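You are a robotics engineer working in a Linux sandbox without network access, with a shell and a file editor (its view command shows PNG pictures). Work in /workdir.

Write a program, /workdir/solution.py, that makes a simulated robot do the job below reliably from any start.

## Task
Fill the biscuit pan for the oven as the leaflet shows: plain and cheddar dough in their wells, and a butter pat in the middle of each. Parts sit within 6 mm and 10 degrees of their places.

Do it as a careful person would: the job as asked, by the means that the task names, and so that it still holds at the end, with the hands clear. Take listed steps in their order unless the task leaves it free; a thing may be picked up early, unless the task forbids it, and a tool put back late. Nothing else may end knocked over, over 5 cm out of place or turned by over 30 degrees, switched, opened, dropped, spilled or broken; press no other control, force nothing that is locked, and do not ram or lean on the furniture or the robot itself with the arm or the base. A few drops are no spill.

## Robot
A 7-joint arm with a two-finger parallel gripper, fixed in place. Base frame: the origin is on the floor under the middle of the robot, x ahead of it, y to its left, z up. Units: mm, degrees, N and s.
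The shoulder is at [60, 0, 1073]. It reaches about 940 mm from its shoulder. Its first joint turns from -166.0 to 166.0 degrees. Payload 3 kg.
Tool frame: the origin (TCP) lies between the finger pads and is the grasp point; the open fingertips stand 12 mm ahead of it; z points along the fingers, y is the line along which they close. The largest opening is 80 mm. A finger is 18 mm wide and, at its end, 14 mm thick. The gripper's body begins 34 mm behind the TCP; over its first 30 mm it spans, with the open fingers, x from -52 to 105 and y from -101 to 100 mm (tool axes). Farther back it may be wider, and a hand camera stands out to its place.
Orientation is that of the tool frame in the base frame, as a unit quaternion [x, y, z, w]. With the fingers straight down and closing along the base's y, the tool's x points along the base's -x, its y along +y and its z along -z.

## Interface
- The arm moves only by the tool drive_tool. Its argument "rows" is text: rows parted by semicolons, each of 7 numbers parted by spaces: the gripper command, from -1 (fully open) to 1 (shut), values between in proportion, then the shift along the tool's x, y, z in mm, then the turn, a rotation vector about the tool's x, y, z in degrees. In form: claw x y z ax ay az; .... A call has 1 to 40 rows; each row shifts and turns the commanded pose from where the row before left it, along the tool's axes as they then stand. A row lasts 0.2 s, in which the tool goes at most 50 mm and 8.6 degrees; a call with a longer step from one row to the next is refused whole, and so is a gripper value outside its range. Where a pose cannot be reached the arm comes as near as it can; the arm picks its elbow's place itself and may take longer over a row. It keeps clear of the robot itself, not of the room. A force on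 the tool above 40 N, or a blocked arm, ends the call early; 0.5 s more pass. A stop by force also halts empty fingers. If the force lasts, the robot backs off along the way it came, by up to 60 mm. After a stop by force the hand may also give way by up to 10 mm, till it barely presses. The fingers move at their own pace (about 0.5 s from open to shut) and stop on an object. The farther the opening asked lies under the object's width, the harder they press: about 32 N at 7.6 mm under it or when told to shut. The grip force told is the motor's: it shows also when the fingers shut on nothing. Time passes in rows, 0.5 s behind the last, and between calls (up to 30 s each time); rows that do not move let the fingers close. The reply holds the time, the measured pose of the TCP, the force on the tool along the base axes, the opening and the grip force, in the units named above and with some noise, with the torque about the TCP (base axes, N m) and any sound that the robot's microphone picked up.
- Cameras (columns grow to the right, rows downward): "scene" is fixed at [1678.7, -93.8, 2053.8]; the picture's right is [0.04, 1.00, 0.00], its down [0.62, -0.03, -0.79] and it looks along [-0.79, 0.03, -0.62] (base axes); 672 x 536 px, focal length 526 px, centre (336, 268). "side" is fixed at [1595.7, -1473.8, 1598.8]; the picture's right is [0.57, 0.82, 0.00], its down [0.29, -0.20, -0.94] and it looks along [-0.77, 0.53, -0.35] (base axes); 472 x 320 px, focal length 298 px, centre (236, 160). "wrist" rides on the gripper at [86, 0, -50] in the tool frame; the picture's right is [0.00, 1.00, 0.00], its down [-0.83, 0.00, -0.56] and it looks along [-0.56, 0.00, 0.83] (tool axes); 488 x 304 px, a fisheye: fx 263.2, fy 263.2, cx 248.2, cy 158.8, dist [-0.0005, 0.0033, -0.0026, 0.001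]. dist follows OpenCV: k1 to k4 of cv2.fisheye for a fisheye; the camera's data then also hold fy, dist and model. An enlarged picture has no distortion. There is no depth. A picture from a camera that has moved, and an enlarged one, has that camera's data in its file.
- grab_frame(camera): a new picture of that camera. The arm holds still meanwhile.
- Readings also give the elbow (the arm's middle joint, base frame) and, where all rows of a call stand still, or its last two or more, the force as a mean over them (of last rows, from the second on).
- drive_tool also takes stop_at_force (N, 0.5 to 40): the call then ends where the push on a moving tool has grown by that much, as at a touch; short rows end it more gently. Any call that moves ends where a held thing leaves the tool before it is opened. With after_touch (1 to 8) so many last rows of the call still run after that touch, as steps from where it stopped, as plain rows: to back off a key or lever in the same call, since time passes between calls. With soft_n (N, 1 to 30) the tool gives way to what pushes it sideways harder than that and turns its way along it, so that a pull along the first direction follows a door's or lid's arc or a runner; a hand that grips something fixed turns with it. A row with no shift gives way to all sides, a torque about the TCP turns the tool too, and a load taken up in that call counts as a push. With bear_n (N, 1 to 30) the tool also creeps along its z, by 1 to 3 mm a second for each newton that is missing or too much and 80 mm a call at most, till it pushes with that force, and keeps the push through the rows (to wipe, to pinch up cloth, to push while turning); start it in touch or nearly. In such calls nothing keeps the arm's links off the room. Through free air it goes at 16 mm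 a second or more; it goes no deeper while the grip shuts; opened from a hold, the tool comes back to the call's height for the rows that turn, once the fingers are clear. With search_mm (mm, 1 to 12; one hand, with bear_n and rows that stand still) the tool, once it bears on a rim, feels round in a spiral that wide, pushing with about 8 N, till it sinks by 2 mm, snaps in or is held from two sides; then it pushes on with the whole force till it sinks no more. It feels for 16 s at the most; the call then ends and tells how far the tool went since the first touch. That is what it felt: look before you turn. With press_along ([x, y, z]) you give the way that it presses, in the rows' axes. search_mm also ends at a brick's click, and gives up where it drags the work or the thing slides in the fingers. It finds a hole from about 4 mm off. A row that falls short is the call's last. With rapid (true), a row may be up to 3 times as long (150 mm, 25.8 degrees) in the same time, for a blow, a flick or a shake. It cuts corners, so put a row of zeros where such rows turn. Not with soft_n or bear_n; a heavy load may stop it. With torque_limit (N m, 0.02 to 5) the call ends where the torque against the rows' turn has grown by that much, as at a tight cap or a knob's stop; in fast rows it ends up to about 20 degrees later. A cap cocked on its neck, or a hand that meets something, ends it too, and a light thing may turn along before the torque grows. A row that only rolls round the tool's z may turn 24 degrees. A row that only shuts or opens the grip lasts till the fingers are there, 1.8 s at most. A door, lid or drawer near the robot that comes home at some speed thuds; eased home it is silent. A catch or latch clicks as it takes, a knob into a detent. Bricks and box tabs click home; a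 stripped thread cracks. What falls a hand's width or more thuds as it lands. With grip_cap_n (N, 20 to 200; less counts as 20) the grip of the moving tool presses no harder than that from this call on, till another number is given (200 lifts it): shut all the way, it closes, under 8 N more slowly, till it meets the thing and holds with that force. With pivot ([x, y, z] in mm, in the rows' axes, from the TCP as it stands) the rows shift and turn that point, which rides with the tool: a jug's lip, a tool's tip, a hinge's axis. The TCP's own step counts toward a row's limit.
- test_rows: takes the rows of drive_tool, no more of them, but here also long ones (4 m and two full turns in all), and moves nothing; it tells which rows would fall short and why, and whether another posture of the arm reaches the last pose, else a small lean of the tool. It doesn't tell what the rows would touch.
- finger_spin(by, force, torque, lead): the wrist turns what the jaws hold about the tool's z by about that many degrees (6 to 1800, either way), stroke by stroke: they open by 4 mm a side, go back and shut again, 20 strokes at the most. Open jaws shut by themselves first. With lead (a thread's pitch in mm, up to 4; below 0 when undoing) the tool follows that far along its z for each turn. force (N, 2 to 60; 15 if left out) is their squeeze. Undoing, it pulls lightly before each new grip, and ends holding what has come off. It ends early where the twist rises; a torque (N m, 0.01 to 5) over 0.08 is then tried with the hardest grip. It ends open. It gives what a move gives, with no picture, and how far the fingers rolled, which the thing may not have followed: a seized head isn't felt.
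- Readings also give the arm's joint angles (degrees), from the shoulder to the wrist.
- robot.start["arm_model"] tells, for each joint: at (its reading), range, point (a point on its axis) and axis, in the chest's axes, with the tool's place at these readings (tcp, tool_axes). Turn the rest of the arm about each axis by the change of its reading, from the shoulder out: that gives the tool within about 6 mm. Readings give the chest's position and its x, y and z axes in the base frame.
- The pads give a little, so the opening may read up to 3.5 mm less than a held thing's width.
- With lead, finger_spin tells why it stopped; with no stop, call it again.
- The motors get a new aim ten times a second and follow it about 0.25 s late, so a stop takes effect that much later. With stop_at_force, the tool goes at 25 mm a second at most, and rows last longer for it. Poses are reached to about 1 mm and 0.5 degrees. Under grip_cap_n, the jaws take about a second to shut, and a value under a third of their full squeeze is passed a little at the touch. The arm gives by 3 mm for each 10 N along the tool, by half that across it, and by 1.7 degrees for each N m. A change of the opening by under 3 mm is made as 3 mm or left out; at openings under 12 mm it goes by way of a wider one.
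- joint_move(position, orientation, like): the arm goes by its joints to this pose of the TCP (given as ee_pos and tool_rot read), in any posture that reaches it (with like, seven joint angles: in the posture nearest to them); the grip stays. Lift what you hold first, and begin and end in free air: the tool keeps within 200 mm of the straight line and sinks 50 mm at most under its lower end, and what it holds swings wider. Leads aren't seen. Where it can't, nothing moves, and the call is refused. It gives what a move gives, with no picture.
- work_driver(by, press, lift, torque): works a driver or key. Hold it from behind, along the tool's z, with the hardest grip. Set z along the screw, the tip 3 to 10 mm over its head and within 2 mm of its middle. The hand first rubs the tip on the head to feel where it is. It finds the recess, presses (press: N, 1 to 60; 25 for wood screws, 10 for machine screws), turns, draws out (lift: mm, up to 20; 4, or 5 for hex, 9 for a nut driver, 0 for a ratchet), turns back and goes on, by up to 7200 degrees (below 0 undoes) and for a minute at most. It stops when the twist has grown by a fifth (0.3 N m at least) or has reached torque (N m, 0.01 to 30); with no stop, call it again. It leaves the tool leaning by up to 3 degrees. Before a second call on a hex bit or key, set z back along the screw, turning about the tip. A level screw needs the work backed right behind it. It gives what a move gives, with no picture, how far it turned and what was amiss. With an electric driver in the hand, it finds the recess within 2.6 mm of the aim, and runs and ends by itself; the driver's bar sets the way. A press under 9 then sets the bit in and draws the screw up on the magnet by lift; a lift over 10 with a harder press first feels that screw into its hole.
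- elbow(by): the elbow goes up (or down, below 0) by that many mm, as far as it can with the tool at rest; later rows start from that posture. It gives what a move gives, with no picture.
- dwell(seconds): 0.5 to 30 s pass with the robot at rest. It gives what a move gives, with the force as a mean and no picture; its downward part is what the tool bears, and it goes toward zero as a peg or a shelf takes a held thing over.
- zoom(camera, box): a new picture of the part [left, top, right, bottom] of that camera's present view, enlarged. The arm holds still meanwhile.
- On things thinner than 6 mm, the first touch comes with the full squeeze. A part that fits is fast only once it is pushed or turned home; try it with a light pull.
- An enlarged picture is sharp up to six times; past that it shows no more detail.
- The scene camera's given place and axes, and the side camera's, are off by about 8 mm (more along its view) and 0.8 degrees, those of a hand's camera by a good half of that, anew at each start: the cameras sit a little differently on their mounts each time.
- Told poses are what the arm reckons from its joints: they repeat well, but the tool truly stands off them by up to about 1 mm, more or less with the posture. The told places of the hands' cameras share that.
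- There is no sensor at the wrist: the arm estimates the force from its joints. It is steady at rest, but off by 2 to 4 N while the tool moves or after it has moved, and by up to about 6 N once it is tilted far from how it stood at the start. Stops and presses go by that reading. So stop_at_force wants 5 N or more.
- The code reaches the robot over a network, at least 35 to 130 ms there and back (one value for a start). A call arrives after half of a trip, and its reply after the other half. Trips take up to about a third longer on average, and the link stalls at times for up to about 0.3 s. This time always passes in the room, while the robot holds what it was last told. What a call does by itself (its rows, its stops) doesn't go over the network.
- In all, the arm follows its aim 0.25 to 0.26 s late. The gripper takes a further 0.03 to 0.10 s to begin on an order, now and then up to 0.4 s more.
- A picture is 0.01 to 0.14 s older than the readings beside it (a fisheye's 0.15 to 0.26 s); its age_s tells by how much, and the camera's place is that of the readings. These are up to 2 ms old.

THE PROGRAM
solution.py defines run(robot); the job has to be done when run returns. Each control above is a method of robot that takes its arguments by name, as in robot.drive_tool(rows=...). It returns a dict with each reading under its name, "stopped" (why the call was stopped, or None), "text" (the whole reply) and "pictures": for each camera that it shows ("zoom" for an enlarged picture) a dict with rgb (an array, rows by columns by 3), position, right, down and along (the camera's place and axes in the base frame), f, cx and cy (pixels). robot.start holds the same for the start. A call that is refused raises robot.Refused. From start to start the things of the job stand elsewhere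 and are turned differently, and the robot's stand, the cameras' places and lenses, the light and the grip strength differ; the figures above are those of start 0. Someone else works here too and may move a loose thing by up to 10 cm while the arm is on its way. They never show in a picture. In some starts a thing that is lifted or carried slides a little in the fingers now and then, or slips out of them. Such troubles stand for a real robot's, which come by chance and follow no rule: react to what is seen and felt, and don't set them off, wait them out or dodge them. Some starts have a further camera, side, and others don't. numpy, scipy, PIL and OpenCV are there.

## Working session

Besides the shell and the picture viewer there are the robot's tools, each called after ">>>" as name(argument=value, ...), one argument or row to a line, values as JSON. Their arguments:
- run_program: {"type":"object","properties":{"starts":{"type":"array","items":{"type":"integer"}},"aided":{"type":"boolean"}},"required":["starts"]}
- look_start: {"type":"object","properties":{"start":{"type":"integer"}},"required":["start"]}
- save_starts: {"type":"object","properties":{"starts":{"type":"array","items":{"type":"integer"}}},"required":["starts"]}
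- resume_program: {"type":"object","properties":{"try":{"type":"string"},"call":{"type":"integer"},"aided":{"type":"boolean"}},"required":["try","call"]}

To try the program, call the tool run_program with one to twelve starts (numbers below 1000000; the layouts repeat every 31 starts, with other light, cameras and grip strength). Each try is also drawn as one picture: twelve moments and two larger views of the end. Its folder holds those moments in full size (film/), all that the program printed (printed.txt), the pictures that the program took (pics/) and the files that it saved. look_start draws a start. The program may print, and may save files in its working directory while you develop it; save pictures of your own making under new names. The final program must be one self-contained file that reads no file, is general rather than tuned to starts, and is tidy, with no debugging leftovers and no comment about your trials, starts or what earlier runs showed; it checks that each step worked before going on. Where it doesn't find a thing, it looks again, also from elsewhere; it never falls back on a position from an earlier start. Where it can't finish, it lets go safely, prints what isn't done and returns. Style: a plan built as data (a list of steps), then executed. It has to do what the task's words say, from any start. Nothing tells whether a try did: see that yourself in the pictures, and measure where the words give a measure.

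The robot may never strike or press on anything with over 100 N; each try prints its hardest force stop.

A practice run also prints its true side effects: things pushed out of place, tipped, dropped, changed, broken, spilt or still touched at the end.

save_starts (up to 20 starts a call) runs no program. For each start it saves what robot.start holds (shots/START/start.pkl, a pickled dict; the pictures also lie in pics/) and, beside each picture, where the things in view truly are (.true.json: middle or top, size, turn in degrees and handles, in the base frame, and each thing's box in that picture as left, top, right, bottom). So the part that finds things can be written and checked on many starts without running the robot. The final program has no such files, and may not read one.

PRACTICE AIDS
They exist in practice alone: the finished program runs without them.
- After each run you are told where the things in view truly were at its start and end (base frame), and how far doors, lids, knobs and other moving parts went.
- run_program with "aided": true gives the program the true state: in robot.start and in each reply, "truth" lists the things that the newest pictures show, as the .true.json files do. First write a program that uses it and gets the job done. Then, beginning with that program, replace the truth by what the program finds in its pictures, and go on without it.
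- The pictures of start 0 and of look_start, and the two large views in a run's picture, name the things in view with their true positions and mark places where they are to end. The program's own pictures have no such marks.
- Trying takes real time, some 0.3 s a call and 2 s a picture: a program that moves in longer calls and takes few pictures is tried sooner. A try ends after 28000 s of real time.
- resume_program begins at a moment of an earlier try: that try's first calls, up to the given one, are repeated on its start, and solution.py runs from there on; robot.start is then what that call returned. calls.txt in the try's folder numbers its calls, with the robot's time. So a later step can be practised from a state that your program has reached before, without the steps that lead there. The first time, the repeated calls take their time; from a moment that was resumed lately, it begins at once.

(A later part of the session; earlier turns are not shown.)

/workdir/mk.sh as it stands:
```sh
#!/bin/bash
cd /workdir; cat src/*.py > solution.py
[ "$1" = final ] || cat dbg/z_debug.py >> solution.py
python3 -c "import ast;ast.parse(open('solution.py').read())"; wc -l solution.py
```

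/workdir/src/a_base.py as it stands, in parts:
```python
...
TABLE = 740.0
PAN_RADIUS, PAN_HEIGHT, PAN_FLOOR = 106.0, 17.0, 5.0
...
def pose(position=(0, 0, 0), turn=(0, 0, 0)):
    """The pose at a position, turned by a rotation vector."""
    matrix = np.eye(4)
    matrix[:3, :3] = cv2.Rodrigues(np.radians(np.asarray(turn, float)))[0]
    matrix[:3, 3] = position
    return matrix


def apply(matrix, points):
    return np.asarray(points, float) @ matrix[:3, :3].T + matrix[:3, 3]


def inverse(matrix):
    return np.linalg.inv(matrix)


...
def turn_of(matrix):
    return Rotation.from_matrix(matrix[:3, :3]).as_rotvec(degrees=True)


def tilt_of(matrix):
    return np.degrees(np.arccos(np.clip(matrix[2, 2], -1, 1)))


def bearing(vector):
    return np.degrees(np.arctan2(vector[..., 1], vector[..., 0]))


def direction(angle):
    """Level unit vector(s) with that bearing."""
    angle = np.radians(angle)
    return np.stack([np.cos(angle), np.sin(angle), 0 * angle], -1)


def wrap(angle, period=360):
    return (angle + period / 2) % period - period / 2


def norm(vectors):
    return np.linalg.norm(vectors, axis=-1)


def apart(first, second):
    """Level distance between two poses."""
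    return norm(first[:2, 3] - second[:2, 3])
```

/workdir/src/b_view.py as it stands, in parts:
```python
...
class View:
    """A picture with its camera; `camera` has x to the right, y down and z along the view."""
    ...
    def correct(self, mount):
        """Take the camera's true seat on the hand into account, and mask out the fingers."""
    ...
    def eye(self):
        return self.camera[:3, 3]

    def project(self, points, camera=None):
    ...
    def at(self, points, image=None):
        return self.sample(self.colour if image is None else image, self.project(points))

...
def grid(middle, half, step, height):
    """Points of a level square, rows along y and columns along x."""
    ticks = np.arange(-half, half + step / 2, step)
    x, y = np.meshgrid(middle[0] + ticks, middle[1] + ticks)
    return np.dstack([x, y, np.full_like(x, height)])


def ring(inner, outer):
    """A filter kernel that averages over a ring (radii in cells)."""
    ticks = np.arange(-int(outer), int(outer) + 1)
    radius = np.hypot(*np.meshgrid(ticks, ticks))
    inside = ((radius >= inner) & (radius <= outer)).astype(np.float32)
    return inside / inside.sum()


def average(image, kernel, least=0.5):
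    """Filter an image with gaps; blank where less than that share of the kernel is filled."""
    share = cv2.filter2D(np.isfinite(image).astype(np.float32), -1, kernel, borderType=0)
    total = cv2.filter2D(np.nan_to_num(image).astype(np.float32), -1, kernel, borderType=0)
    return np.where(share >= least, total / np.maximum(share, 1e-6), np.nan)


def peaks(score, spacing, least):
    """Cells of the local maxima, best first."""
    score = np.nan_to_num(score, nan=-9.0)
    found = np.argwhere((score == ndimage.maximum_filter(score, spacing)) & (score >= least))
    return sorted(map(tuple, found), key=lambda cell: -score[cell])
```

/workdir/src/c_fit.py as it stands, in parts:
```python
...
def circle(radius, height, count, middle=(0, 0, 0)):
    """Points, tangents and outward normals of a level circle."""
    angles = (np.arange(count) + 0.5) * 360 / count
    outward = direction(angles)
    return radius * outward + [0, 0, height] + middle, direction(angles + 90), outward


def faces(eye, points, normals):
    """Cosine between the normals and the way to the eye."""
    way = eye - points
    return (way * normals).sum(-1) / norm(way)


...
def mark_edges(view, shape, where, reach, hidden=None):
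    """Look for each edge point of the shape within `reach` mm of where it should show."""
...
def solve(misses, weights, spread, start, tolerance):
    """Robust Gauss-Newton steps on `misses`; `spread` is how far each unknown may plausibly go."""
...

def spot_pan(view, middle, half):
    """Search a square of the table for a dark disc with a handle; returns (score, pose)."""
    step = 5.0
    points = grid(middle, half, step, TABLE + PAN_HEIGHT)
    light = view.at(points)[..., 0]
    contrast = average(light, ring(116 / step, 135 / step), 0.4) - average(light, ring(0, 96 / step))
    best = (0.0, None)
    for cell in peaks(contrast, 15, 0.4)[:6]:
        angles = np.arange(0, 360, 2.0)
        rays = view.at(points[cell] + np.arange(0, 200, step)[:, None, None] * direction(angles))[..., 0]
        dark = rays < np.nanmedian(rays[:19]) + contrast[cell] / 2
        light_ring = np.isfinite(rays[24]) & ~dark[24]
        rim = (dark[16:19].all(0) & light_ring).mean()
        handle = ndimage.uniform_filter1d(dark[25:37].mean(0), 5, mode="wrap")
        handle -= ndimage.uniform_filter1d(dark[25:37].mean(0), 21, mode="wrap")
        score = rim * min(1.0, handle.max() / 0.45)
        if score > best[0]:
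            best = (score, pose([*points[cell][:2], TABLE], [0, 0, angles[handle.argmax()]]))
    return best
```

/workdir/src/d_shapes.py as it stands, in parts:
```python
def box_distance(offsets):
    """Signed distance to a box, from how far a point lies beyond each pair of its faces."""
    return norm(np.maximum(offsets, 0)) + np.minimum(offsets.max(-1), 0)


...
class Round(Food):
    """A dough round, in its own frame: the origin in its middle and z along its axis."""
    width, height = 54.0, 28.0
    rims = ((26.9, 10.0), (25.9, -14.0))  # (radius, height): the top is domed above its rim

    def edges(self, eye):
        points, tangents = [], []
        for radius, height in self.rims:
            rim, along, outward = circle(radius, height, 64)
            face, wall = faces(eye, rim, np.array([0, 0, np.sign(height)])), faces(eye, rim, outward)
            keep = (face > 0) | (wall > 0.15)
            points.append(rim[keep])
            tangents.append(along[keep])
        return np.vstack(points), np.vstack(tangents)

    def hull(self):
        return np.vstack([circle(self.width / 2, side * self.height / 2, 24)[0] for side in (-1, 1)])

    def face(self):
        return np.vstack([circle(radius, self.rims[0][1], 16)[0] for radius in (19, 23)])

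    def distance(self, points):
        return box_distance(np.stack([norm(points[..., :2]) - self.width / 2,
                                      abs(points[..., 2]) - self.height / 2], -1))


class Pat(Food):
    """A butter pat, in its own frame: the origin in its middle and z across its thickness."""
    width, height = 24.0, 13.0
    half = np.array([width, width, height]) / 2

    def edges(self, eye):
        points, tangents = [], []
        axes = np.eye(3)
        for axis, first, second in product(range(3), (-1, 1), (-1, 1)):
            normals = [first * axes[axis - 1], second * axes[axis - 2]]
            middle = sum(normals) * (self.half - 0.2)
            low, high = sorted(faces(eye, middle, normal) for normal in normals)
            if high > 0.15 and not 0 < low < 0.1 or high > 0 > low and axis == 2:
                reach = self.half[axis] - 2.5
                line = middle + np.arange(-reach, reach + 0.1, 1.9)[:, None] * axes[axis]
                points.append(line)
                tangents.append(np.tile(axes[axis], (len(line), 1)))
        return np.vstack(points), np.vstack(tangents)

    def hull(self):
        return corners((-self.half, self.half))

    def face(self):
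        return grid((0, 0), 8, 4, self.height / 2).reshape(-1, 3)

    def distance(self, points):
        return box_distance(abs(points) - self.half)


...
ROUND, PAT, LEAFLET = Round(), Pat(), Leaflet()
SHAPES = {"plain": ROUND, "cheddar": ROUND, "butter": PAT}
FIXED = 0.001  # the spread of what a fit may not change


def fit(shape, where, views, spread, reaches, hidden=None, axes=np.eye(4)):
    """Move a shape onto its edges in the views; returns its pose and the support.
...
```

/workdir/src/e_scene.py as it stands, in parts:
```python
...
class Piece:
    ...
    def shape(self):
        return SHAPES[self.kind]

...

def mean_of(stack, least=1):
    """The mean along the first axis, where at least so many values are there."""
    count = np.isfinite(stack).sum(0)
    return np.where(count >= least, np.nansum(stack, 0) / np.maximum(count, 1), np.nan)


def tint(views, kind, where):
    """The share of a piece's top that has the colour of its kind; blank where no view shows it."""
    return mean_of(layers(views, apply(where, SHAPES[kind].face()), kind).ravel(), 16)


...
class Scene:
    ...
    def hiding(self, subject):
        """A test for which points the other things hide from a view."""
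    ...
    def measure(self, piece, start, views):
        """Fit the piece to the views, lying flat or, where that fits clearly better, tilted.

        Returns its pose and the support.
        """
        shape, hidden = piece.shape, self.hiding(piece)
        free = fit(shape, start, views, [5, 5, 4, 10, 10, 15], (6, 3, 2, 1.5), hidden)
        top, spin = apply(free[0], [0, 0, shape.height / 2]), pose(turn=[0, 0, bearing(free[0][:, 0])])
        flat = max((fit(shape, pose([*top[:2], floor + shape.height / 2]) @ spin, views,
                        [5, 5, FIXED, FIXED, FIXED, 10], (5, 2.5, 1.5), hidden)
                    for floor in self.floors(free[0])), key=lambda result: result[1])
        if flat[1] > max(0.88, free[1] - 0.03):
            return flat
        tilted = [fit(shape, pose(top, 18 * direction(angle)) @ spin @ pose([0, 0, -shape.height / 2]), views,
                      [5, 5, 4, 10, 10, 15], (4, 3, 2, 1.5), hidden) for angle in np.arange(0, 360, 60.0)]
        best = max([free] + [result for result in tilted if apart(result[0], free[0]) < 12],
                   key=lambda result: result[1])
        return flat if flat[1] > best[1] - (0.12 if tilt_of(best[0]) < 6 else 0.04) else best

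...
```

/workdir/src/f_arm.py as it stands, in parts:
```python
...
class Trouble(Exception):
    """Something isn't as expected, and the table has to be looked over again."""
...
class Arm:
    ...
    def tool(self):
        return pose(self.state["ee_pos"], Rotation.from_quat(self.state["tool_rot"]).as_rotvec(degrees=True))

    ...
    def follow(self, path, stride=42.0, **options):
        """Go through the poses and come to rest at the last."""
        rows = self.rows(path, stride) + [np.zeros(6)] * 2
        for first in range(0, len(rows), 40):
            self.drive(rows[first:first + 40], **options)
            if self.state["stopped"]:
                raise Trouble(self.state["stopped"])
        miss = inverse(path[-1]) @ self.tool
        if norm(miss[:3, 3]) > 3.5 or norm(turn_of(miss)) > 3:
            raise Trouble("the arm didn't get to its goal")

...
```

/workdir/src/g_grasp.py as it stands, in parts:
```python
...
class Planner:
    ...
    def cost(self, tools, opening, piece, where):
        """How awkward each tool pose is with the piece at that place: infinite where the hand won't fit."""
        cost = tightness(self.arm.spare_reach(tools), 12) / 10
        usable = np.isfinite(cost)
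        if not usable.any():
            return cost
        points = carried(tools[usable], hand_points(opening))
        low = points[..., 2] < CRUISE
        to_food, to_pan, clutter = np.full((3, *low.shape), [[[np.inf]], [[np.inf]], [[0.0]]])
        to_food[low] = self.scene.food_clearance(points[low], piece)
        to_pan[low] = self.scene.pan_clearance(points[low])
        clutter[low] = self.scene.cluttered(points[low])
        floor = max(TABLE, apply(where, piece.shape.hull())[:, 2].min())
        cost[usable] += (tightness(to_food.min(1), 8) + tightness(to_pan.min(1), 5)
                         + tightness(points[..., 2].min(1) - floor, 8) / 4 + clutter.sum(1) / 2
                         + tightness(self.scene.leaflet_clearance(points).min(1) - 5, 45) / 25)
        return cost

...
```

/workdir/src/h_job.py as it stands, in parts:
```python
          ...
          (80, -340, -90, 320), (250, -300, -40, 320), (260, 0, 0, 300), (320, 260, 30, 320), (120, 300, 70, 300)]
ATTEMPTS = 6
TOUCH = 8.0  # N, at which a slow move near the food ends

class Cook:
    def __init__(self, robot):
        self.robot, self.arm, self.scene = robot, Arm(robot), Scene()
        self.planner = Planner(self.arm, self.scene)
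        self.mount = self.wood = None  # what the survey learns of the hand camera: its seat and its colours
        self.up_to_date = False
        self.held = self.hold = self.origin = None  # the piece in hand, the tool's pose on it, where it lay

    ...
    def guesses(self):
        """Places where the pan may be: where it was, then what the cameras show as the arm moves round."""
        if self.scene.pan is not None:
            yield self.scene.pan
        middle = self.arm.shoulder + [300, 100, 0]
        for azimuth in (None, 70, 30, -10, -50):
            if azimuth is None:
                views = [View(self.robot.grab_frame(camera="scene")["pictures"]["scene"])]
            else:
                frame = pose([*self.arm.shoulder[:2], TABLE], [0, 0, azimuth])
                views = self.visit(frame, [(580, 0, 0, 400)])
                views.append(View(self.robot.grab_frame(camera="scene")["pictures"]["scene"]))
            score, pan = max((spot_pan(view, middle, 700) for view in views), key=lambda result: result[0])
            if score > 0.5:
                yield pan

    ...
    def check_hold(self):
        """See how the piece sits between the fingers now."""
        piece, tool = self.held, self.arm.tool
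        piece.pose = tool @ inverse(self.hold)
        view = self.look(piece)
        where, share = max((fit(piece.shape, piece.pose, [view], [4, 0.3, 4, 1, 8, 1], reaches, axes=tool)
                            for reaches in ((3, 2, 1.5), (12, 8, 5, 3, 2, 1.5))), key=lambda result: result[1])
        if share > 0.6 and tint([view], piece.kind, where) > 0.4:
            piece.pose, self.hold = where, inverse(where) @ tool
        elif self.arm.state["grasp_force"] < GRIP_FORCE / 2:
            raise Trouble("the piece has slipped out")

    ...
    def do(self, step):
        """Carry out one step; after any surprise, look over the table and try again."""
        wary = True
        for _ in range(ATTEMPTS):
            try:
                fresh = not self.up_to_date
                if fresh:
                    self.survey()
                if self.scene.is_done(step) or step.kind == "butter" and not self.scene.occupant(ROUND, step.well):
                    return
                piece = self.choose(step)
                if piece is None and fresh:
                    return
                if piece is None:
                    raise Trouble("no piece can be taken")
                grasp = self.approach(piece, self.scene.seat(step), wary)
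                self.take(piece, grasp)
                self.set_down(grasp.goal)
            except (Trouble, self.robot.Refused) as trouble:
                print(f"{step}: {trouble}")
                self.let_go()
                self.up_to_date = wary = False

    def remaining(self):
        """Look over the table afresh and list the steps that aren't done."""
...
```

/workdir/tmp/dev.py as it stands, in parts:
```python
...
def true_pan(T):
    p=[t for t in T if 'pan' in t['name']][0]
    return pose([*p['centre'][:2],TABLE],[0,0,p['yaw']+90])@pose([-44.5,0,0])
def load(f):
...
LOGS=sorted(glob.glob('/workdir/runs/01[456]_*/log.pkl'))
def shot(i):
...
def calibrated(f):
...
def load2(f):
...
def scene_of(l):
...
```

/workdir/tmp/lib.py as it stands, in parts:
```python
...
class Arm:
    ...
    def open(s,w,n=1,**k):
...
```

View /workdir/tmp/a.png

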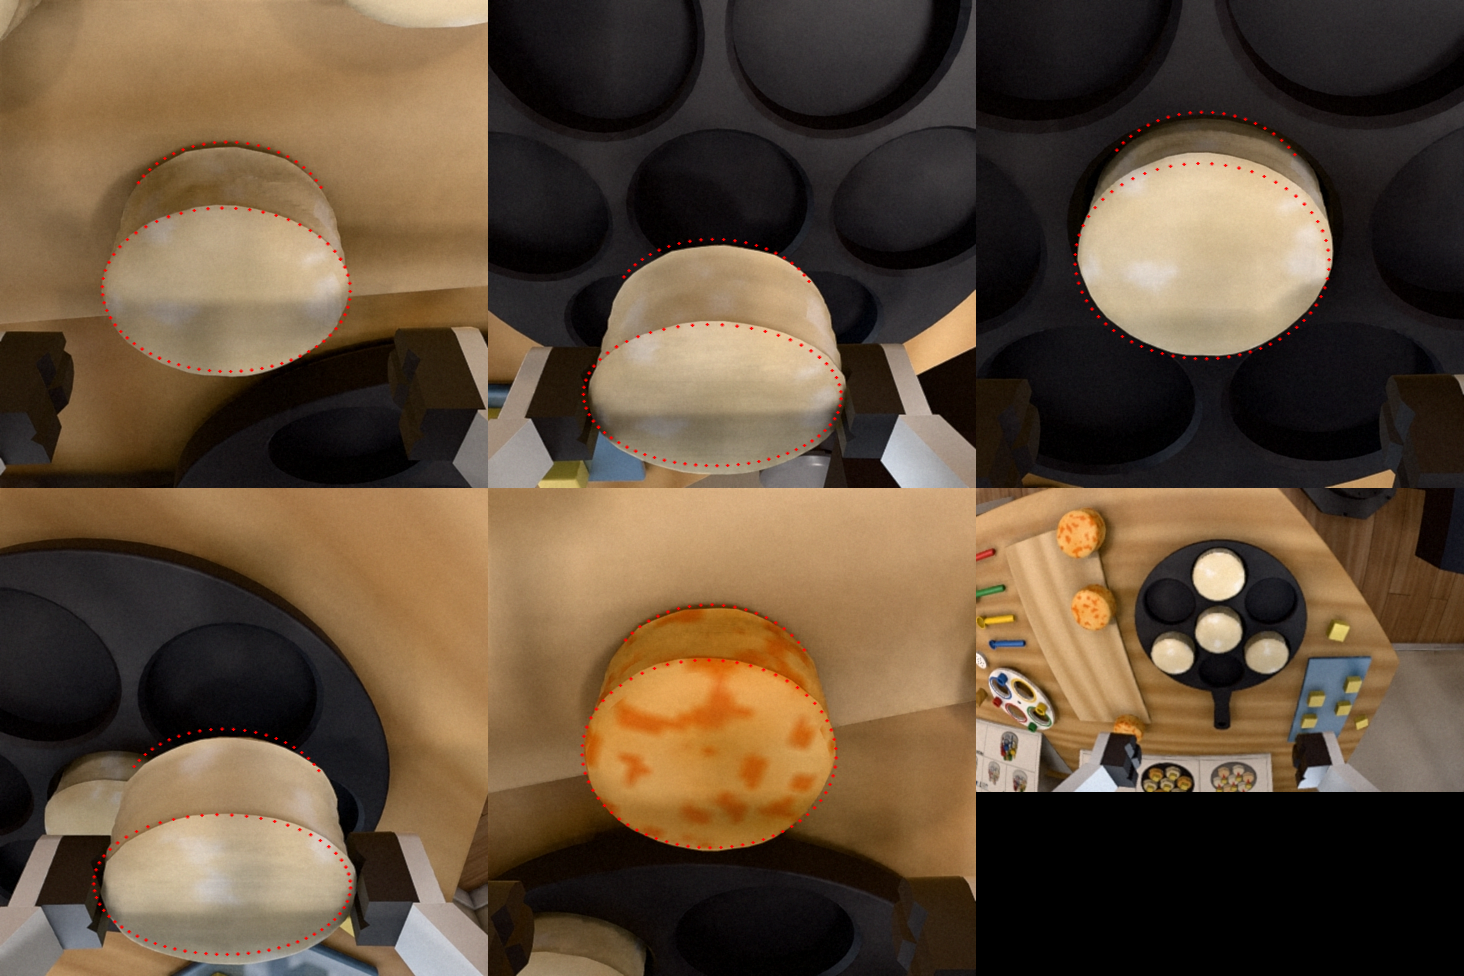

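```bash
cd /workdir; python3 - <<'E'
p='/workdir/src/c_fit.py'; s=open(p).read()
a=s.index("def spot_pan")
s=s[:a]+'''def spot_pan(view, middle, half):
    """Search a square of the table for a dark disc with a handle; returns (score, pose)."""
    step, angles = 5.0, np.arange(0, 360, 2.0)
    points = grid(middle, half, step, TABLE + PAN_HEIGHT)
    seen = view.at(points)[..., 0]
    # Light things no wider than a dough round are wiped out, so that a filled pan is dark too.
    light = ndimage.grey_opening(np.nan_to_num(seen, nan=9.0), footprint=ring(0, 36 / step) > 0) + 0 * seen
    contrast = average(light, ring(116 / step, 135 / step), 0.4) - average(light, ring(0, 96 / step))
    spokes = np.arange(40)[:, None] * direction(angles).T[1::-1, None]
    best = (0.0, None)
    for cell in peaks(contrast, 15, 0.4)[:6]:
        rays = ndimage.map_coordinates(light, np.reshape(cell, (2, 1, 1)) + spokes, order=1, cval=np.nan)
        dark = rays < mean_of(rays[:19].ravel()) + contrast[cell] / 2
        rim = (dark[16:19].all(0) & np.isfinite(rays[24]) & ~dark[24]).mean()
        handle = ndimage.uniform_filter1d(dark[25:37].mean(0), 5, mode="wrap")
        handle -= ndimage.uniform_filter1d(dark[25:37].mean(0), 21, mode="wrap")
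        score = rim * min(1.0, handle.max() / 0.45)
        if score > best[0]:
            best = (score, pose([*points[cell][:2], TABLE], [0, 0, angles[handle.argmax()]]))
    return best


'''
open(p,'w').write(s)
p='/workdir/src/e_scene.py'; s=open(p).read()
a=s.index("def mean_of"); b=s.index("def tint(")
m=s[a:b]; s=s[:a]+s[b:]
open(p,'w').write(s)
p='/workdir/src/b_view.py'; s=open(p).read()
s=s.replace("def peaks(",m+"def peaks(")
open(p,'w').write(s)
E
cat > tmp/w2.py <<'E'
exec(open('/workdir/tmp/dev.py').read())
out=[]
for i in range(31):
    s,T=shot(i); P=true_pan(T)
    sc,W=spot_pan(View(s['pictures']['scene']),np.array([360,100,0.]),700)
    out.append(f"{i}:{sc:.2f}/{apart(W,P):.0f}/{wrap(bearing(W[:,0])-bearing(P[:,0])):.0f}" if W is not None else f'{i}:none')
print(*out)
L=load2('021_start1'); P=true_pan(L[0]['truth']); out=[]
for l in L:
    if l['tag']=='survey':
        sc,W=spot_pan(l['view'],P[:3,3]+[33,21,0],260)
        out.append(f"{l['n']}:{sc:.2f}/{apart(W,P):.0f}/{wrap(bearing(W[:,0])-bearing(P[:,0])):.0f}" if W is not None else f"{l['n']}:none")
print(*out); out=[]
for f in LOGS:
    L=load(f); P=true_pan(L[0]['truth'])
    for l in L:
      if l['tag']=='v0':
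        sc,W=spot_pan(l['view'].correct(np.eye(4)),P[:3,3]+[33,21,0],260)
        out.append(f"{sc:.2f}/{apart(W,P):.0f}/{wrap(bearing(W[:,0])-bearing(P[:,0])):.0f}" if W is not None else f"none")
print(*out)
E
python3 tmp/w2.py
```

```text
0:0.97/7/0 1:0.98/31/0 2:0.86/18/0 3:0.98/30/0 4:0.97/20/1 5:0.98/22/0 6:0.91/11/3 7:0.96/12/0 8:0.97/16/2 9:0.82/54/0 10:0.94/20/0 11:0.97/35/0 12:0.93/12/0 13:0.89/29/-1 14:0.97/4/-2 15:0.95/18/0 16:0.97/68/0 17:0.79/45/2 18:0.93/43/2 19:0.96/18/0 20:0.92/20/-2 21:0.86/20/2 22:0.89/44/1 23:0.97/16/-2 24:0.94/12/0 25:0.91/103/0 26:0.88/29/2 27:0.97/20/-2 28:0.97/10/0 29:0.96/35/-1 30:0.90/36/0
3:0.21/10/0 5:0.51/3/2 7:0.06/25/8 9:0.44/8/-2 11:none 13:0.26/8/0 15:0.02/240/-20 17:0.17/14/0 19:0.35/7/2 21:0.08/285/-130 23:0.36/6/118 25:0.48/12/122 204:0.77/10/4 207:0.83/6/0 210:0.76/10/4 212:0.84/7/2 215:none 218:none 221:0.77/10/4 224:0.76/6/0 227:0.86/6/0 230:none 233:none 236:0.73/8/4 239:0.80/6/0 242:0.81/10/4 244:0.85/7/2 247:none 250:none 253:0.76/8/4 256:0.76/9/0 259:0.76/10/4
0.48/3/-2 0.83/6/0 0.77/5/-1 0.82/7/0 0.11/5/-2 0.60/8/0 0.71/9/1 0.72/2/-2
```

```bash
cd /workdir; python3 - <<'E'
p='/workdir/src/c_fit.py'; s=open(p).read()
a=s.index("    seen = view.at(points)[..., 0]"); b=s.index("        handle = ndimage.uniform_filter1d(dark")
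s=s[:a]+'''    light = view.at(points)[..., 0]
    # Light things no wider than a dough round are wiped out, so that a filled pan is dark too.
    wiped = ndimage.grey_opening(np.nan_to_num(light, nan=9.0), footprint=ring(0, 36 / step) > 0) + 0 * light
    inside = average(wiped, ring(0, 96 / step))
    contrast = average(light, ring(116 / step, 135 / step), 0.4) - inside
    spokes = np.arange(40)[:, None] * direction(angles).T[1::-1, None]
    best = (0.0, None)
    for cell in peaks(contrast, 15, 0.4)[:6]:
        rays, wiped_rays = (ndimage.map_coordinates(image, np.reshape(cell, (2, 1, 1)) + spokes, order=1, cval=np.nan)
                            for image in (light, wiped))
        limit = inside[cell] + 0.55 * contrast[cell]
        dark = rays < limit
        rim = ((wiped_rays[16:19] < limit).all(0) & (rays[24] > limit)).mean()
'''+s[b:]
open(p,'w').write(s)
E
python3 tmp/w2.py
```

```text
0:0.96/7/0 1:0.97/36/0 2:0.96/18/0 3:0.97/35/0 4:0.97/22/3 5:0.97/22/0 6:0.96/11/3 7:0.96/10/2 8:0.97/10/0 9:0.96/54/0 10:0.97/20/0 11:0.97/35/0 12:0.96/7/2 13:0.97/29/-1 14:0.97/4/0 15:0.96/18/2 16:0.97/68/2 17:0.96/41/2 18:0.97/43/2 19:0.97/18/0 20:0.96/20/0 21:0.96/25/2 22:0.96/43/3 23:0.97/12/0 24:0.96/7/0 25:0.97/103/0 26:0.93/29/2 27:0.96/20/0 28:0.97/16/0 29:0.96/35/-1 30:0.97/36/2
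3:0.97/8/2 5:0.69/2/0 7:0.11/25/8 9:0.44/8/-2 11:0.03/23/-132 13:0.39/14/2 15:0.11/240/40 17:0.86/10/2 19:0.45/6/0 21:0.19/278/178 23:0.39/6/0 25:0.80/6/0 204:0.97/3/2 207:0.87/13/-2 210:0.96/3/2 212:0.96/6/0 215:0.16/109/88 218:none 221:0.97/3/2 224:0.87/13/-2 227:0.96/2/0 230:0.17/301/82 233:none 236:0.97/3/2 239:0.90/13/-2 242:0.94/3/2 244:0.96/6/0 247:0.17/109/88 250:none 253:0.97/3/2 256:0.88/13/-2 259:0.97/3/2
0.91/4/-2 0.94/7/-2 0.97/2/-3 0.97/6/-2 0.84/9/0 0.84/5/-2 0.90/5/1 0.94/2/0
```

```bash
cd /workdir; python3 - <<'E'
p='/workdir/src/d_shapes.py'; s=open(p).read()
s=s.replace("FIXED = 0.001  # the spread of what a fit may not change\n","")
s=s.replace("def box_distance","FIXED = 0.001  # the spread of what a fit may not change\n\n\ndef box_distance",1)
s=s.replace("    width, height = 54.0, 28.0\n","    width, height = 54.0, 28.0\n    spin = FIXED  # how far a fit may turn it about its axis\n")
s=s.replace("    width, height = 24.0, 13.0\n","    width, height = 24.0, 13.0\n    spin = 15.0\n")
open(p,'w').write(s)
p='/workdir/src/e_scene.py'; s=open(p).read()
s=s.replace("[5, 5, 4, 10, 10, 15]","[5, 5, 4, 10, 10, shape.spin]").replace("[5, 5, FIXED, FIXED, FIXED, 10]","[5, 5, FIXED, FIXED, FIXED, shape.spin]")
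open(p,'w').write(s)
p='/workdir/src/f_arm.py'; s=open(p).read()
s=s.replace('''raise Trouble("the arm didn't get to its goal")''','''raise Trouble(f"the arm ends {norm(miss[:3, 3]):.0f} mm and {norm(turn_of(miss)):.0f} degrees off its goal")''')
open(p,'w').write(s)
p='/workdir/src/h_job.py'; s=open(p).read()
s=s.replace("score > 0.5","score > 0.6")
s=s.replace("ATTEMPTS = 6\n","ATTEMPTS, SETBACKS = 6, 8  # at most, for one step and for the whole job\n")
s=s.replace("        self.up_to_date = False\n","        self.up_to_date, self.setbacks = False, 0\n",1)
s=s.replace('''        for _ in range(ATTEMPTS):
            try:''','''        for _ in range(min(ATTEMPTS, SETBACKS - self.setbacks)):
            try:''')
s=s.replace('''                self.up_to_date = wary = False
''','''                self.up_to_date = wary = False
                self.setbacks += 1
''')
s=s.replace('''            piece.pose, self.hold = where, inverse(where) @ tool
''','''            change = inverse(piece.pose) @ where
            if norm(change[:3, 3]) > 3.5 or norm(turn_of(change)) > 6:
                piece.pose, self.hold = where, inverse(where) @ tool
''')
open(p,'w').write(s)
E
./mk.sh
```

```text
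1326 solution.py
```

>>> run_program(
  starts=[1],
  aided=true,
)

```text
start 1: the program ran to its end; ended at 684 s after 559 calls; force stops 0; side effects: none; picture: runs/022_start1/film.png
truly, at the start (base frame, mm): cast iron biscuit pan middle [470.0, 354.0, 748.0], turned 0.0 degrees; plain dough round middle [736.0, 188.0, 762.0], turned -86.0 degrees; butter pat middle [316.0, 318.0, 746.0], turned -12.0 degrees; plain dough round middle [719.0, 343.0, 762.0], turned -127.0 degrees; butter pat middle [267.0, 411.0, 753.0], turned 1.0 degrees; cheddar dough round middle [621.0, 181.0, 762.0], turned -176.0 degrees; butter pat middle [323.0, 438.0, 753.0], turned -1.0 degrees; plain dough round middle [714.0, 428.0, 762.0], turned -27.0 degrees; butter pat middle [267.0, 465.0, 753.0], turned 2.0 degrees; cheddar dough round middle [624.0, 274.0, 762.0], turned 83.0 degrees; butter pat middle [323.0, 492.0, 753.0], turned -3.0 degrees; plain dough round middle [633.0, 380.0, 762.0], turned 73.0 degrees; butter pat middle [207.0, 518.0, 746.0], turned -63.0 degrees; cheddar dough round middle [632.0, 505.0, 762.0], turned -86.0 degrees; butter pat middle [323.0, 546.0, 753.0], turned -4.0 degrees
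truly, at the end (base frame, mm): cast iron biscuit pan middle [470.0, 354.0, 748.0], turned 0.0 degrees; plain dough round middle [412.0, 343.0, 759.0], turned -87.0 degrees; butter pat middle [470.0, 310.0, 779.0], turned 0.0 degrees; plain dough round middle [529.0, 343.0, 759.0], turned -87.0 degrees; butter pat middle [411.0, 343.0, 779.0], turned 0.0 degrees; cheddar dough round middle [411.0, 275.0, 759.0], turned -55.0 degrees; butter pat middle [528.0, 275.0, 779.0], turned 0.0 degrees; plain dough round middle [470.0, 242.0, 759.0], turned -46.0 degrees; butter pat middle [471.0, 242.0, 779.0], turned 0.0 degrees; cheddar dough round middle [470.0, 377.0, 759.0], turned 3.0 degrees; butter pat middle [528.0, 343.0, 779.0], turned 0.0 degrees; plain dough round middle [470.0, 310.0, 759.0], turned 73.0 degrees; butter pat middle [470.0, 377.0, 779.0], turned -90.0 degrees; cheddar dough round middle [527.0, 276.0, 759.0], turned 34.0 degrees; butter pat middle [411.0, 276.0, 779.0], turned 0.0 degrees; pastry board middle [677.0, 341.0, 744.0], turned 3.0 degrees
79.5] err [-1.1 -0.2  0.5] tilt 0/0 yaw -0.4
butter for well 2 t 439.0
   inspect 350 True [266.5 410.4 754. ] err [-0.5 -0.6  1. ] tilt 0/0 yaw -0.6
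   inspect 355 True [266.6 410.4 754. ] err [-0.4 -0.6  1. ] tilt 0/0 yaw -0.5
   took 377 lean 12 cost 22 [ 2.4  0.  11.4] w 23.5 F 3.5
   hold 379 [ 2.4  0.  11.4] F 3.5 err [-0.9  0.2  1.2] tilt 0/0 yaw -0.3
   hold 383 [ 2.4  0.  11.4] F 3.5 err [-0.3 -0.1  1.2] tilt 0/0 yaw 0.2
   inspect 387 True [411.1 342.6 779.5] err [ 0.1 -0.4  0.5] tilt 0/0 yaw -0.3
butter for well 3 t 481.8
   inspect 390 True [322.7 545.  754. ] err [-0.3 -1.   1. ] tilt 0/0 yaw 0.2
   inspect 395 True [322.6 545.  754. ] err [-0.4 -1.   1. ] tilt 0/0 yaw 0.2
   took 414 lean 12 cost 26 [-2.4 -0.  11.4] w 23.5 F 3.4
   hold 416 [-2.4 -0.  11.4] F 3.3 err [-0.3 -0.5  0.7] tilt 0/1 yaw -0.2
   hold 420 [-2.4 -0.  11.4] F 2.8 err [-0.1 -0.3  0.7] tilt 1/0 yaw -0.0
   inspect 424 True [410.2 275.4 779.5] err [-0.8 -0.6  0.5] tilt 0/0 yaw -1.0
butter for well 4 t 524.5
   inspect 427 True [266.5 464.2 754. ] err [-0.5 -0.8  1. ] tilt 0/0 yaw 0.1
   inspect 432 True [266.6 464.3 754. ] err [-0.4 -0.7  1. ] tilt 0/0 yaw 0.0
   took 448 lean 12 cost 35 [ 2.4  0.  11.4] w 23.5 F 3.1
   hold 450 [ 2.4  0.  11.4] F 2.9 err [-1.3 -0.5  0.6] tilt 1/0 yaw -0.4
   hold 454 [ 2.4  0.  11.4] F 3.2 err [-1.9 -0.5  0.9] tilt 0/0 yaw -0.4
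   inspect 458 True [470.7 241.3 779.5] err [-0.3 -0.7  0.5] tilt 0/0 yaw 0.1
butter for well 5 t 563.8
   inspect 461 True [322.5 437.  754. ] err [-0.5 -1.   1. ] tilt 0/0 yaw -1.0
   inspect 466 True [322.5 436.9 754. ] err [-0.5 -1.1  1. ] tilt 0/0 yaw -0.7
   took 485 lean 12 cost 43 [ 2.4 -0.  11.4] w 23.5 F 3.4
   hold 487 [ 2.4 -0.  11.4] F 2.6 err [-0.5 -0.2  0.9] tilt 0/0 yaw 0.2
   hold 491 [ 2.4 -0.  11.4] F 3.1 err [-0.4 -0.4  0.5] tilt 0/0 yaw -0.0
   inspect 495 True [527.3 275.6 779.5] err [-0.7  0.6  0.5] tilt 0/0 yaw -0.3
butter for well 6 t 606.9
   inspect 498 True [322.6 491.1 754. ] err [-0.4 -0.9  1. ] tilt 0/0 yaw 0.3
   inspect 503 True [322.5 491.2 754. ] err [-0.5 -0.8  1. ] tilt 0/0 yaw 0.2
   took 525 lean 12 cost 47 [-2.4 -0.  11.4] w 23.5 F 3.8
   hold 527 [-2.4 -0.  11.4] F 3.2 err [-0.4 -0.4  1.1] tilt 0/0 yaw -0.1
   hold 531 [-2.4 -0.  11.4] F 3.3 err [-0.  -0.2  1.2] tilt 0/1 yaw -0.0
   inspect 535 True [527.5 342.4 779.5] err [-0.5 -0.6  0.5] tilt 0/0 yaw -0.2
survey 559 pan [469.3 309.2] 89.9 n 14 leaflet [ 312. -120.]
The pan is filled.
calls 559 max grip 3.8 real 664 cpu 70
```

View /workdir/runs/022_start1/film.png

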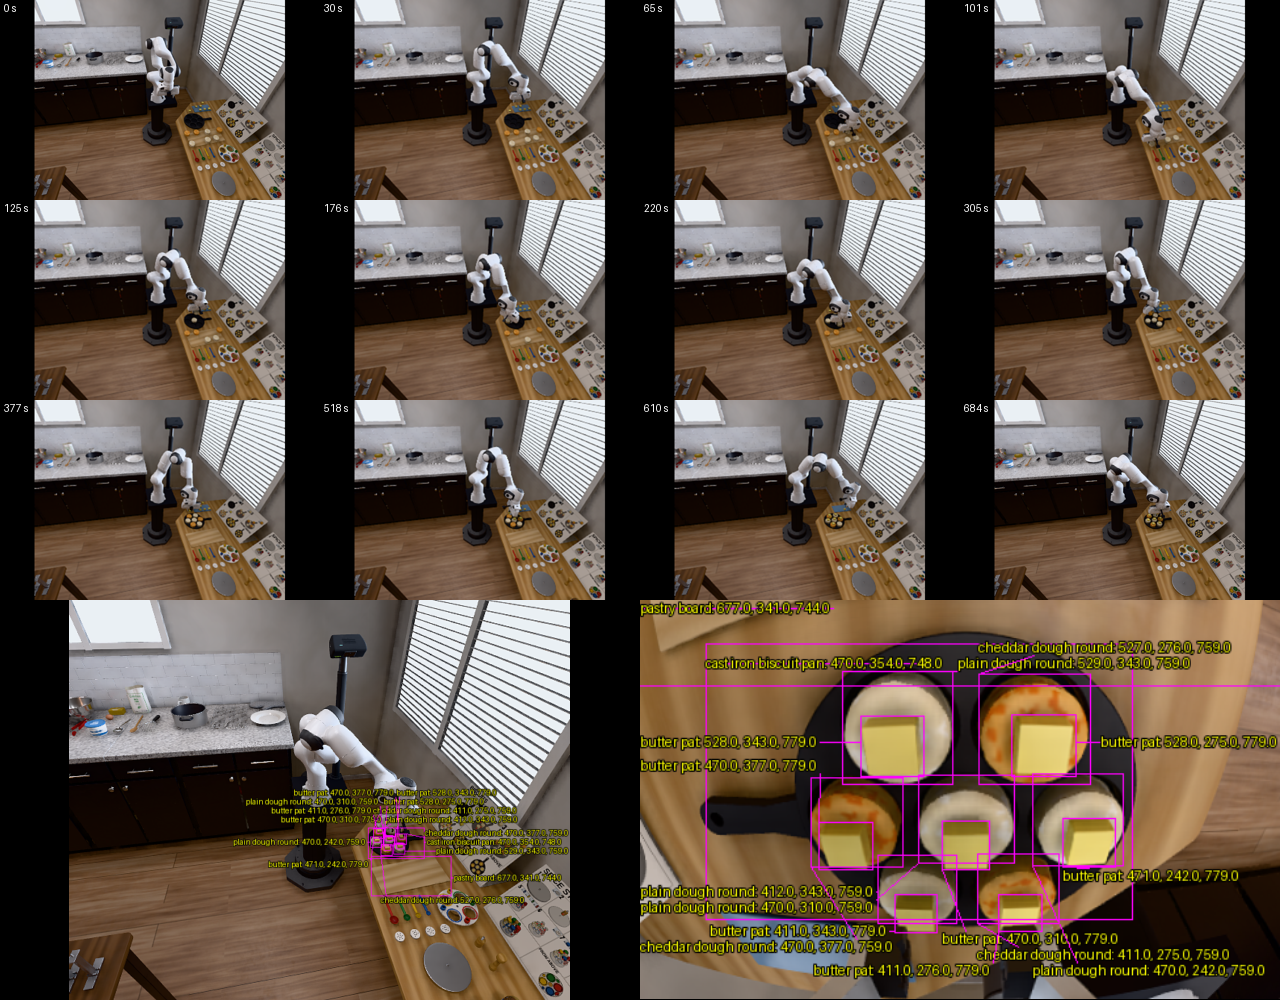

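```bash
cd /workdir; grep -v inspect runs/022_start1/printed.txt | head -50; ls runs/022_start1
```

```text
plain for well 0 t 0.0
survey 25 pan [469.4 309.1] 89.9 n 14 leaflet [ 312. -114.]
   took 52 lean 0 cost 10 [ 0. -0. 10.] w 53.5 F 3.4
   hold 54 [ 0. -0. 10.] F 3.1 err [-0.8  0.2  0.1] tilt 0/0
   hold 58 [ 0. -0. 10.] F 3.3 err [-0.6 -0.1 -0.7] tilt 0/0
plain for well 2 t 90.3
   took 86 lean 0 cost 10 [ 0. -0. 10.] w 53.7 F 3.7
   hold 88 [ 0. -0. 10.] F 2.9 err [-0.8 -0.6 -0.5] tilt 0/0
   hold 92 [ 0. -0. 10.] F 3.2 err [-1.  -0.6 -1. ] tilt 0/0
plain for well 4 t 132.8
   took 123 lean 0 cost 10 [ 0. -0. 10.] w 53.7 F 3.6
   hold 125 [ 0. -0. 10.] F 3.5 err [-0.5 -0.5 -0.6] tilt 0/0
   hold 129 [ 0. -0. 10.] F 3.7 err [-0.4 -0.8 -1.1] tilt 0/0
plain for well 6 t 178.7
   took 160 lean 0 cost 10 [-0. -0. 10.] w 53.2 F 3.7
   hold 162 [-0. -0. 10.] F 3.7 err [-0.9  0.3 -1. ] tilt 0/0
   hold 166 [-0. -0. 10.] F 3.3 err [-0.3 -0.2 -1.1] tilt 0/0
cheddar for well 1 t 222.4
   took 198 lean 0 cost 25 [ 4. -0. 10.] w 53.7 F 3.0
   hold 200 [ 4. -0. 10.] F 3.1 err [ 0.   0.4 -0.3] tilt 0/0
   hold 204 [ 4. -0. 10.] F 3.5 err [-0.2  0.1 -1. ] tilt 0/0
cheddar for well 3 t 269.6
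   took 232 lean 0 cost 29 [ 4. -0. 10.] w 53.7 F 3.4
   hold 234 [ 4. -0. 10.] F 2.3 err [-0.1 -0.  -0.2] tilt 0/0
   hold 238 [ 4. -0. 10.] F 3.4 err [-0.3 -0.3 -0.8] tilt 0/0
cheddar for well 5 t 312.8
   took 266 lean 0 cost 26 [ 4. -0. 10.] w 53.7 F 3.5
   hold 268 [ 4. -0. 10.] F 2.7 err [ 0.5 -0.9 -1. ] tilt 0/0
   hold 272 [ 4. -0. 10.] F 3.1 err [ 0.6 -1.1 -0.5] tilt 0/0
butter for well 0 t 358.9
   took 303 lean 0 cost 8 [-0.  0. 10.] w 23.5 F 2.6
   hold 305 [-0.  0. 10.] F 2.6 err [-0.7 -0.8 -0.6] tilt 0/0 yaw -0.3
   hold 309 [-0.  0. 10.] F 2.8 err [-0.3 -0.6 -0.4] tilt 0/0 yaw -0.1
butter for well 1 t 399.5
   took 337 lean 0 cost 23 [-0.  0. 10.] w 23.5 F 2.8
   hold 339 [-0.  0. 10.] F 2.5 err [-0.5 -0.6 -0.2] tilt 0/1 yaw -0.0
   hold 343 [-0.  0. 10.] F 2.4 err [-0.5  0.1  0.1] tilt 0/1 yaw -0.0
butter for well 2 t 439.0
   took 377 lean 12 cost 22 [ 2.4  0.  11.4] w 23.5 F 3.5
   hold 379 [ 2.4  0.  11.4] F 3.5 err [-0.9  0.2  1.2] tilt 0/0 yaw -0.3
   hold 383 [ 2.4  0.  11.4] F 3.5 err [-0.3 -0.1  1.2] tilt 0/0 yaw 0.2
butter for well 3 t 481.8
   took 414 lean 12 cost 26 [-2.4 -0.  11.4] w 23.5 F 3.4
   hold 416 [-2.4 -0.  11.4] F 3.3 err [-0.3 -0.5  0.7] tilt 0/1 yaw -0.2
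   hold 420 [-2.4 -0.  11.4] F 2.8 err [-0.1 -0.3  0.7] tilt 1/0 yaw -0.0
butter for well 4 t 524.5
   took 448 lean 12 cost 35 [ 2.4  0.  11.4] w 23.5 F 3.1
   hold 450 [ 2.4  0.  11.4] F 2.9 err [-1.3 -0.5  0.6] tilt 1/0 yaw -0.4
   hold 454 [ 2.4  0.  11.4] F 3.2 err [-1.9 -0.5  0.9] tilt 0/0 yaw -0.4
butter for well 5 t 563.8
calls.txt
film
film.png
log.pkl
pics
printed.txt
solution.py
```

```bash
cd /workdir; ls runs/022_start1/film; cat > tmp/w3.py <<'E'
exec(open('/workdir/tmp/dev.py').read())
from scipy.optimize import least_squares
# collect marks of flat doughs in close views, by edge class
D=[]
def add(v,where,hid,tag):
    m=mark_edges(v,ROUND,where,2.8,hid)
    eye=apply(inverse(where),v.eye); out=m.points*[1,1,0]/norm(m.points[:,:2])[:,None]
    c=faces(eye,m.points,out); cls=np.where(m.points[:,2]<0,2,np.where(c>0,0,1))
    el=np.degrees(np.arctan2(eye[2],norm(eye[:2])))
    D.append((v,where,m,out,cls,c,tag,el))
for f in LOGS[1:]:
    L,V,W,M=calibrated(f)
    for l in L:
        if l['tag']=='close' and 'dough' in l['target']['name'] and l['target']['tilt']==0:
            c=np.array(l['target']['centre'],float)
            if any(norm(c-u['centre'])<2 for u in l['truth']):
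                c[2]=761.7 if c[2]>758 else 754
                w=fit(ROUND,pose(c),[l['view']],[4,4,FIXED,FIXED,FIXED,FIXED],(4,2))[0]; add(l['view'],w,None,'far')
for r in sys.argv[1:]:
  for l in load2(r):
    if l['tag'] in('inspect','hold'):
        S,p=scene_of(l); v=l['view']
        if p.shape is not ROUND: continue
        if l['tag']=='hold': add(v,v.tool@inverse(l['extra']['hold']),None,'hold')
        elif tilt_of(p.pose)<1: add(v,fit(ROUND,p.pose,[v],[4,4,FIXED,FIXED,FIXED,FIXED],(4,2),S.hiding(p))[0],S.hiding(p),'insp')
print(len(D))
def res(par,xy=None):
    R=[]
    for k,(v,w,m,out,cls,c,tag,el) in enumerate(D):
        r=par[0::2][cls]; h=par[1::2][cls]
        pts=out*r[:,None]+np.outer(h,[0,0,1])
        f=lambda d:((v.project(apply(w,pts)+d)-m.pixels)*m.normals).sum(1)/m.scale*m.weights
        e=f(0); J=np.column_stack([f(np.eye(3)[i])-e for i in range(2)]); W=1/(1+(e/1.5)**2)
        d=np.linalg.solve(J.T@(J*W[:,None])+np.eye(2)*(3 if tag=='hold' else .1),-J.T@(W*e)); R.append(e+J@d)
    return np.concatenate(R)
p0=np.array([26.9,10,26.9,10,25.9,-14.])
s=least_squares(res,p0,loss='soft_l1',f_scale=.5); print(s.x,np.abs(res(p0)).mean(),np.abs(s.fun).mean())
# residual against facing angle
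e=s.fun; cls=np.concatenate([d[4] for d in D]); c=np.concatenate([d[5] for d in D]); tag=np.concatenate([[d[6]]*len(d[4]) for d in D])
for t in('far','insp','hold'):
  for k in range(3):
    print(t,k,[f'{np.median(e[s_]):.1f}/{np.std(e[s_]):.1f}' for a in np.arange(-1,1,.25) if (s_:=(cls==k)&(tag==t)&(c>=a)&(c<a+.25)).sum()>10])
E
python3 tmp/w3.py 021_start1 022_start1
```

```text
00_0s.png
01_30s.png
02_65s.png
03_101s.png
04_125s.png
05_176s.png
06_220s.png
07_305s.png
08_377s.png
09_518s.png
10_610s.png
11_684s.png
102
[ 26.42   9.8   25.99  11.91  25.92 -11.46] 0.5032064570963652 0.3461563853575184
far 0 ['0.0/0.6', '0.1/0.4']
far 1 ['0.0/0.3', '0.1/0.3', '-0.3/0.3']
far 2 ['-0.1/0.5', '0.1/0.4']
insp 0 ['-0.2/0.6', '-0.0/0.4', '-0.2/0.3']
insp 1 ['-0.2/0.4', '0.1/0.3', '0.3/0.2', '-0.1/0.4']
insp 2 ['0.0/0.4', '0.1/0.5', '0.1/0.4']
hold 0 ['0.0/0.5', '-0.0/0.5', '-0.3/0.5']
hold 1 ['-0.3/1.0', '-0.1/0.7']
hold 2 ['-0.4/0.6', '-0.2/0.6', '-0.1/0.6']
```

```bash
cd /workdir; python3 - <<'E'
p='/workdir/src/d_shapes.py'; s=open(p).read()
a=s.index("    rims = ("); b=s.index("    def hull(self):\n        return np.vstack([circle")
s=s[:a]+'''
    def edges(self, eye):
        """The rim of the domed top, which shows higher on its far side, and the near part of the foot."""
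        top, tangents, outward = circle(26.2, 10.8, 64)
        foot, wall = circle(25.9, -11.5, 64)[0], faces(eye, top, outward)
        top[:, 2] -= np.clip(wall / 0.2, -1, 1)
        return np.vstack([top, foot[wall > 0.15]]), np.vstack([tangents, tangents[wall > 0.15]])

'''+s[b:]
s=s.replace("circle(radius, self.rims[0][1], 16)","circle(radius, 11, 16)")
open(p,'w').write(s)
p='/workdir/src/g_grasp.py'; s=open(p).read()
s=s.replace(" + clutter.sum(1) / 2\n"," + 1.5 * np.sort(clutter)[:, -10:].sum(1)\n")
open(p,'w').write(s)
E
cat > tmp/w4.py <<'E'
exec(open('/workdir/tmp/dev.py').read())
for r in sys.argv[1:]:
  for l in load2(r):
    if l['tag']=='hold':
        S,p=scene_of(l); v=l['view']; w0=v.tool@inverse(l['extra']['hold']); out=[]
        for reaches in ((3,2,1.5),(12,8,5,3,2,1.5)):
            w,sh=fit(p.shape,w0,[v],[4,.3,4,1,8,1],reaches,axes=v.tool)
            d=inverse(v.tool)@w@inverse(w0)@v.tool
            out+=[(inverse(v.tool)@w)[:3,3]-(inverse(v.tool)@w0)[:3,3],turn_of(d).round(1),round(sh,2)]
        print(l['n'],p.kind,*out,round(tint([v],p.kind,w),2))
E
python3 tmp/w4.py 021_start1 022_start1 | cut -c1-150
```

```text
Traceback (most recent call last):
  File "/workdir/tmp/w4.py", line 10, in <module>
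    print(l['n'],p.kind,*out,round(tint([v],p.kind,w),2))
                             ~~~~~^^^^^^^^^^^^^^^^^^^^^^
TypeError: type numpy.ndarray doesn't define __round__ method
```

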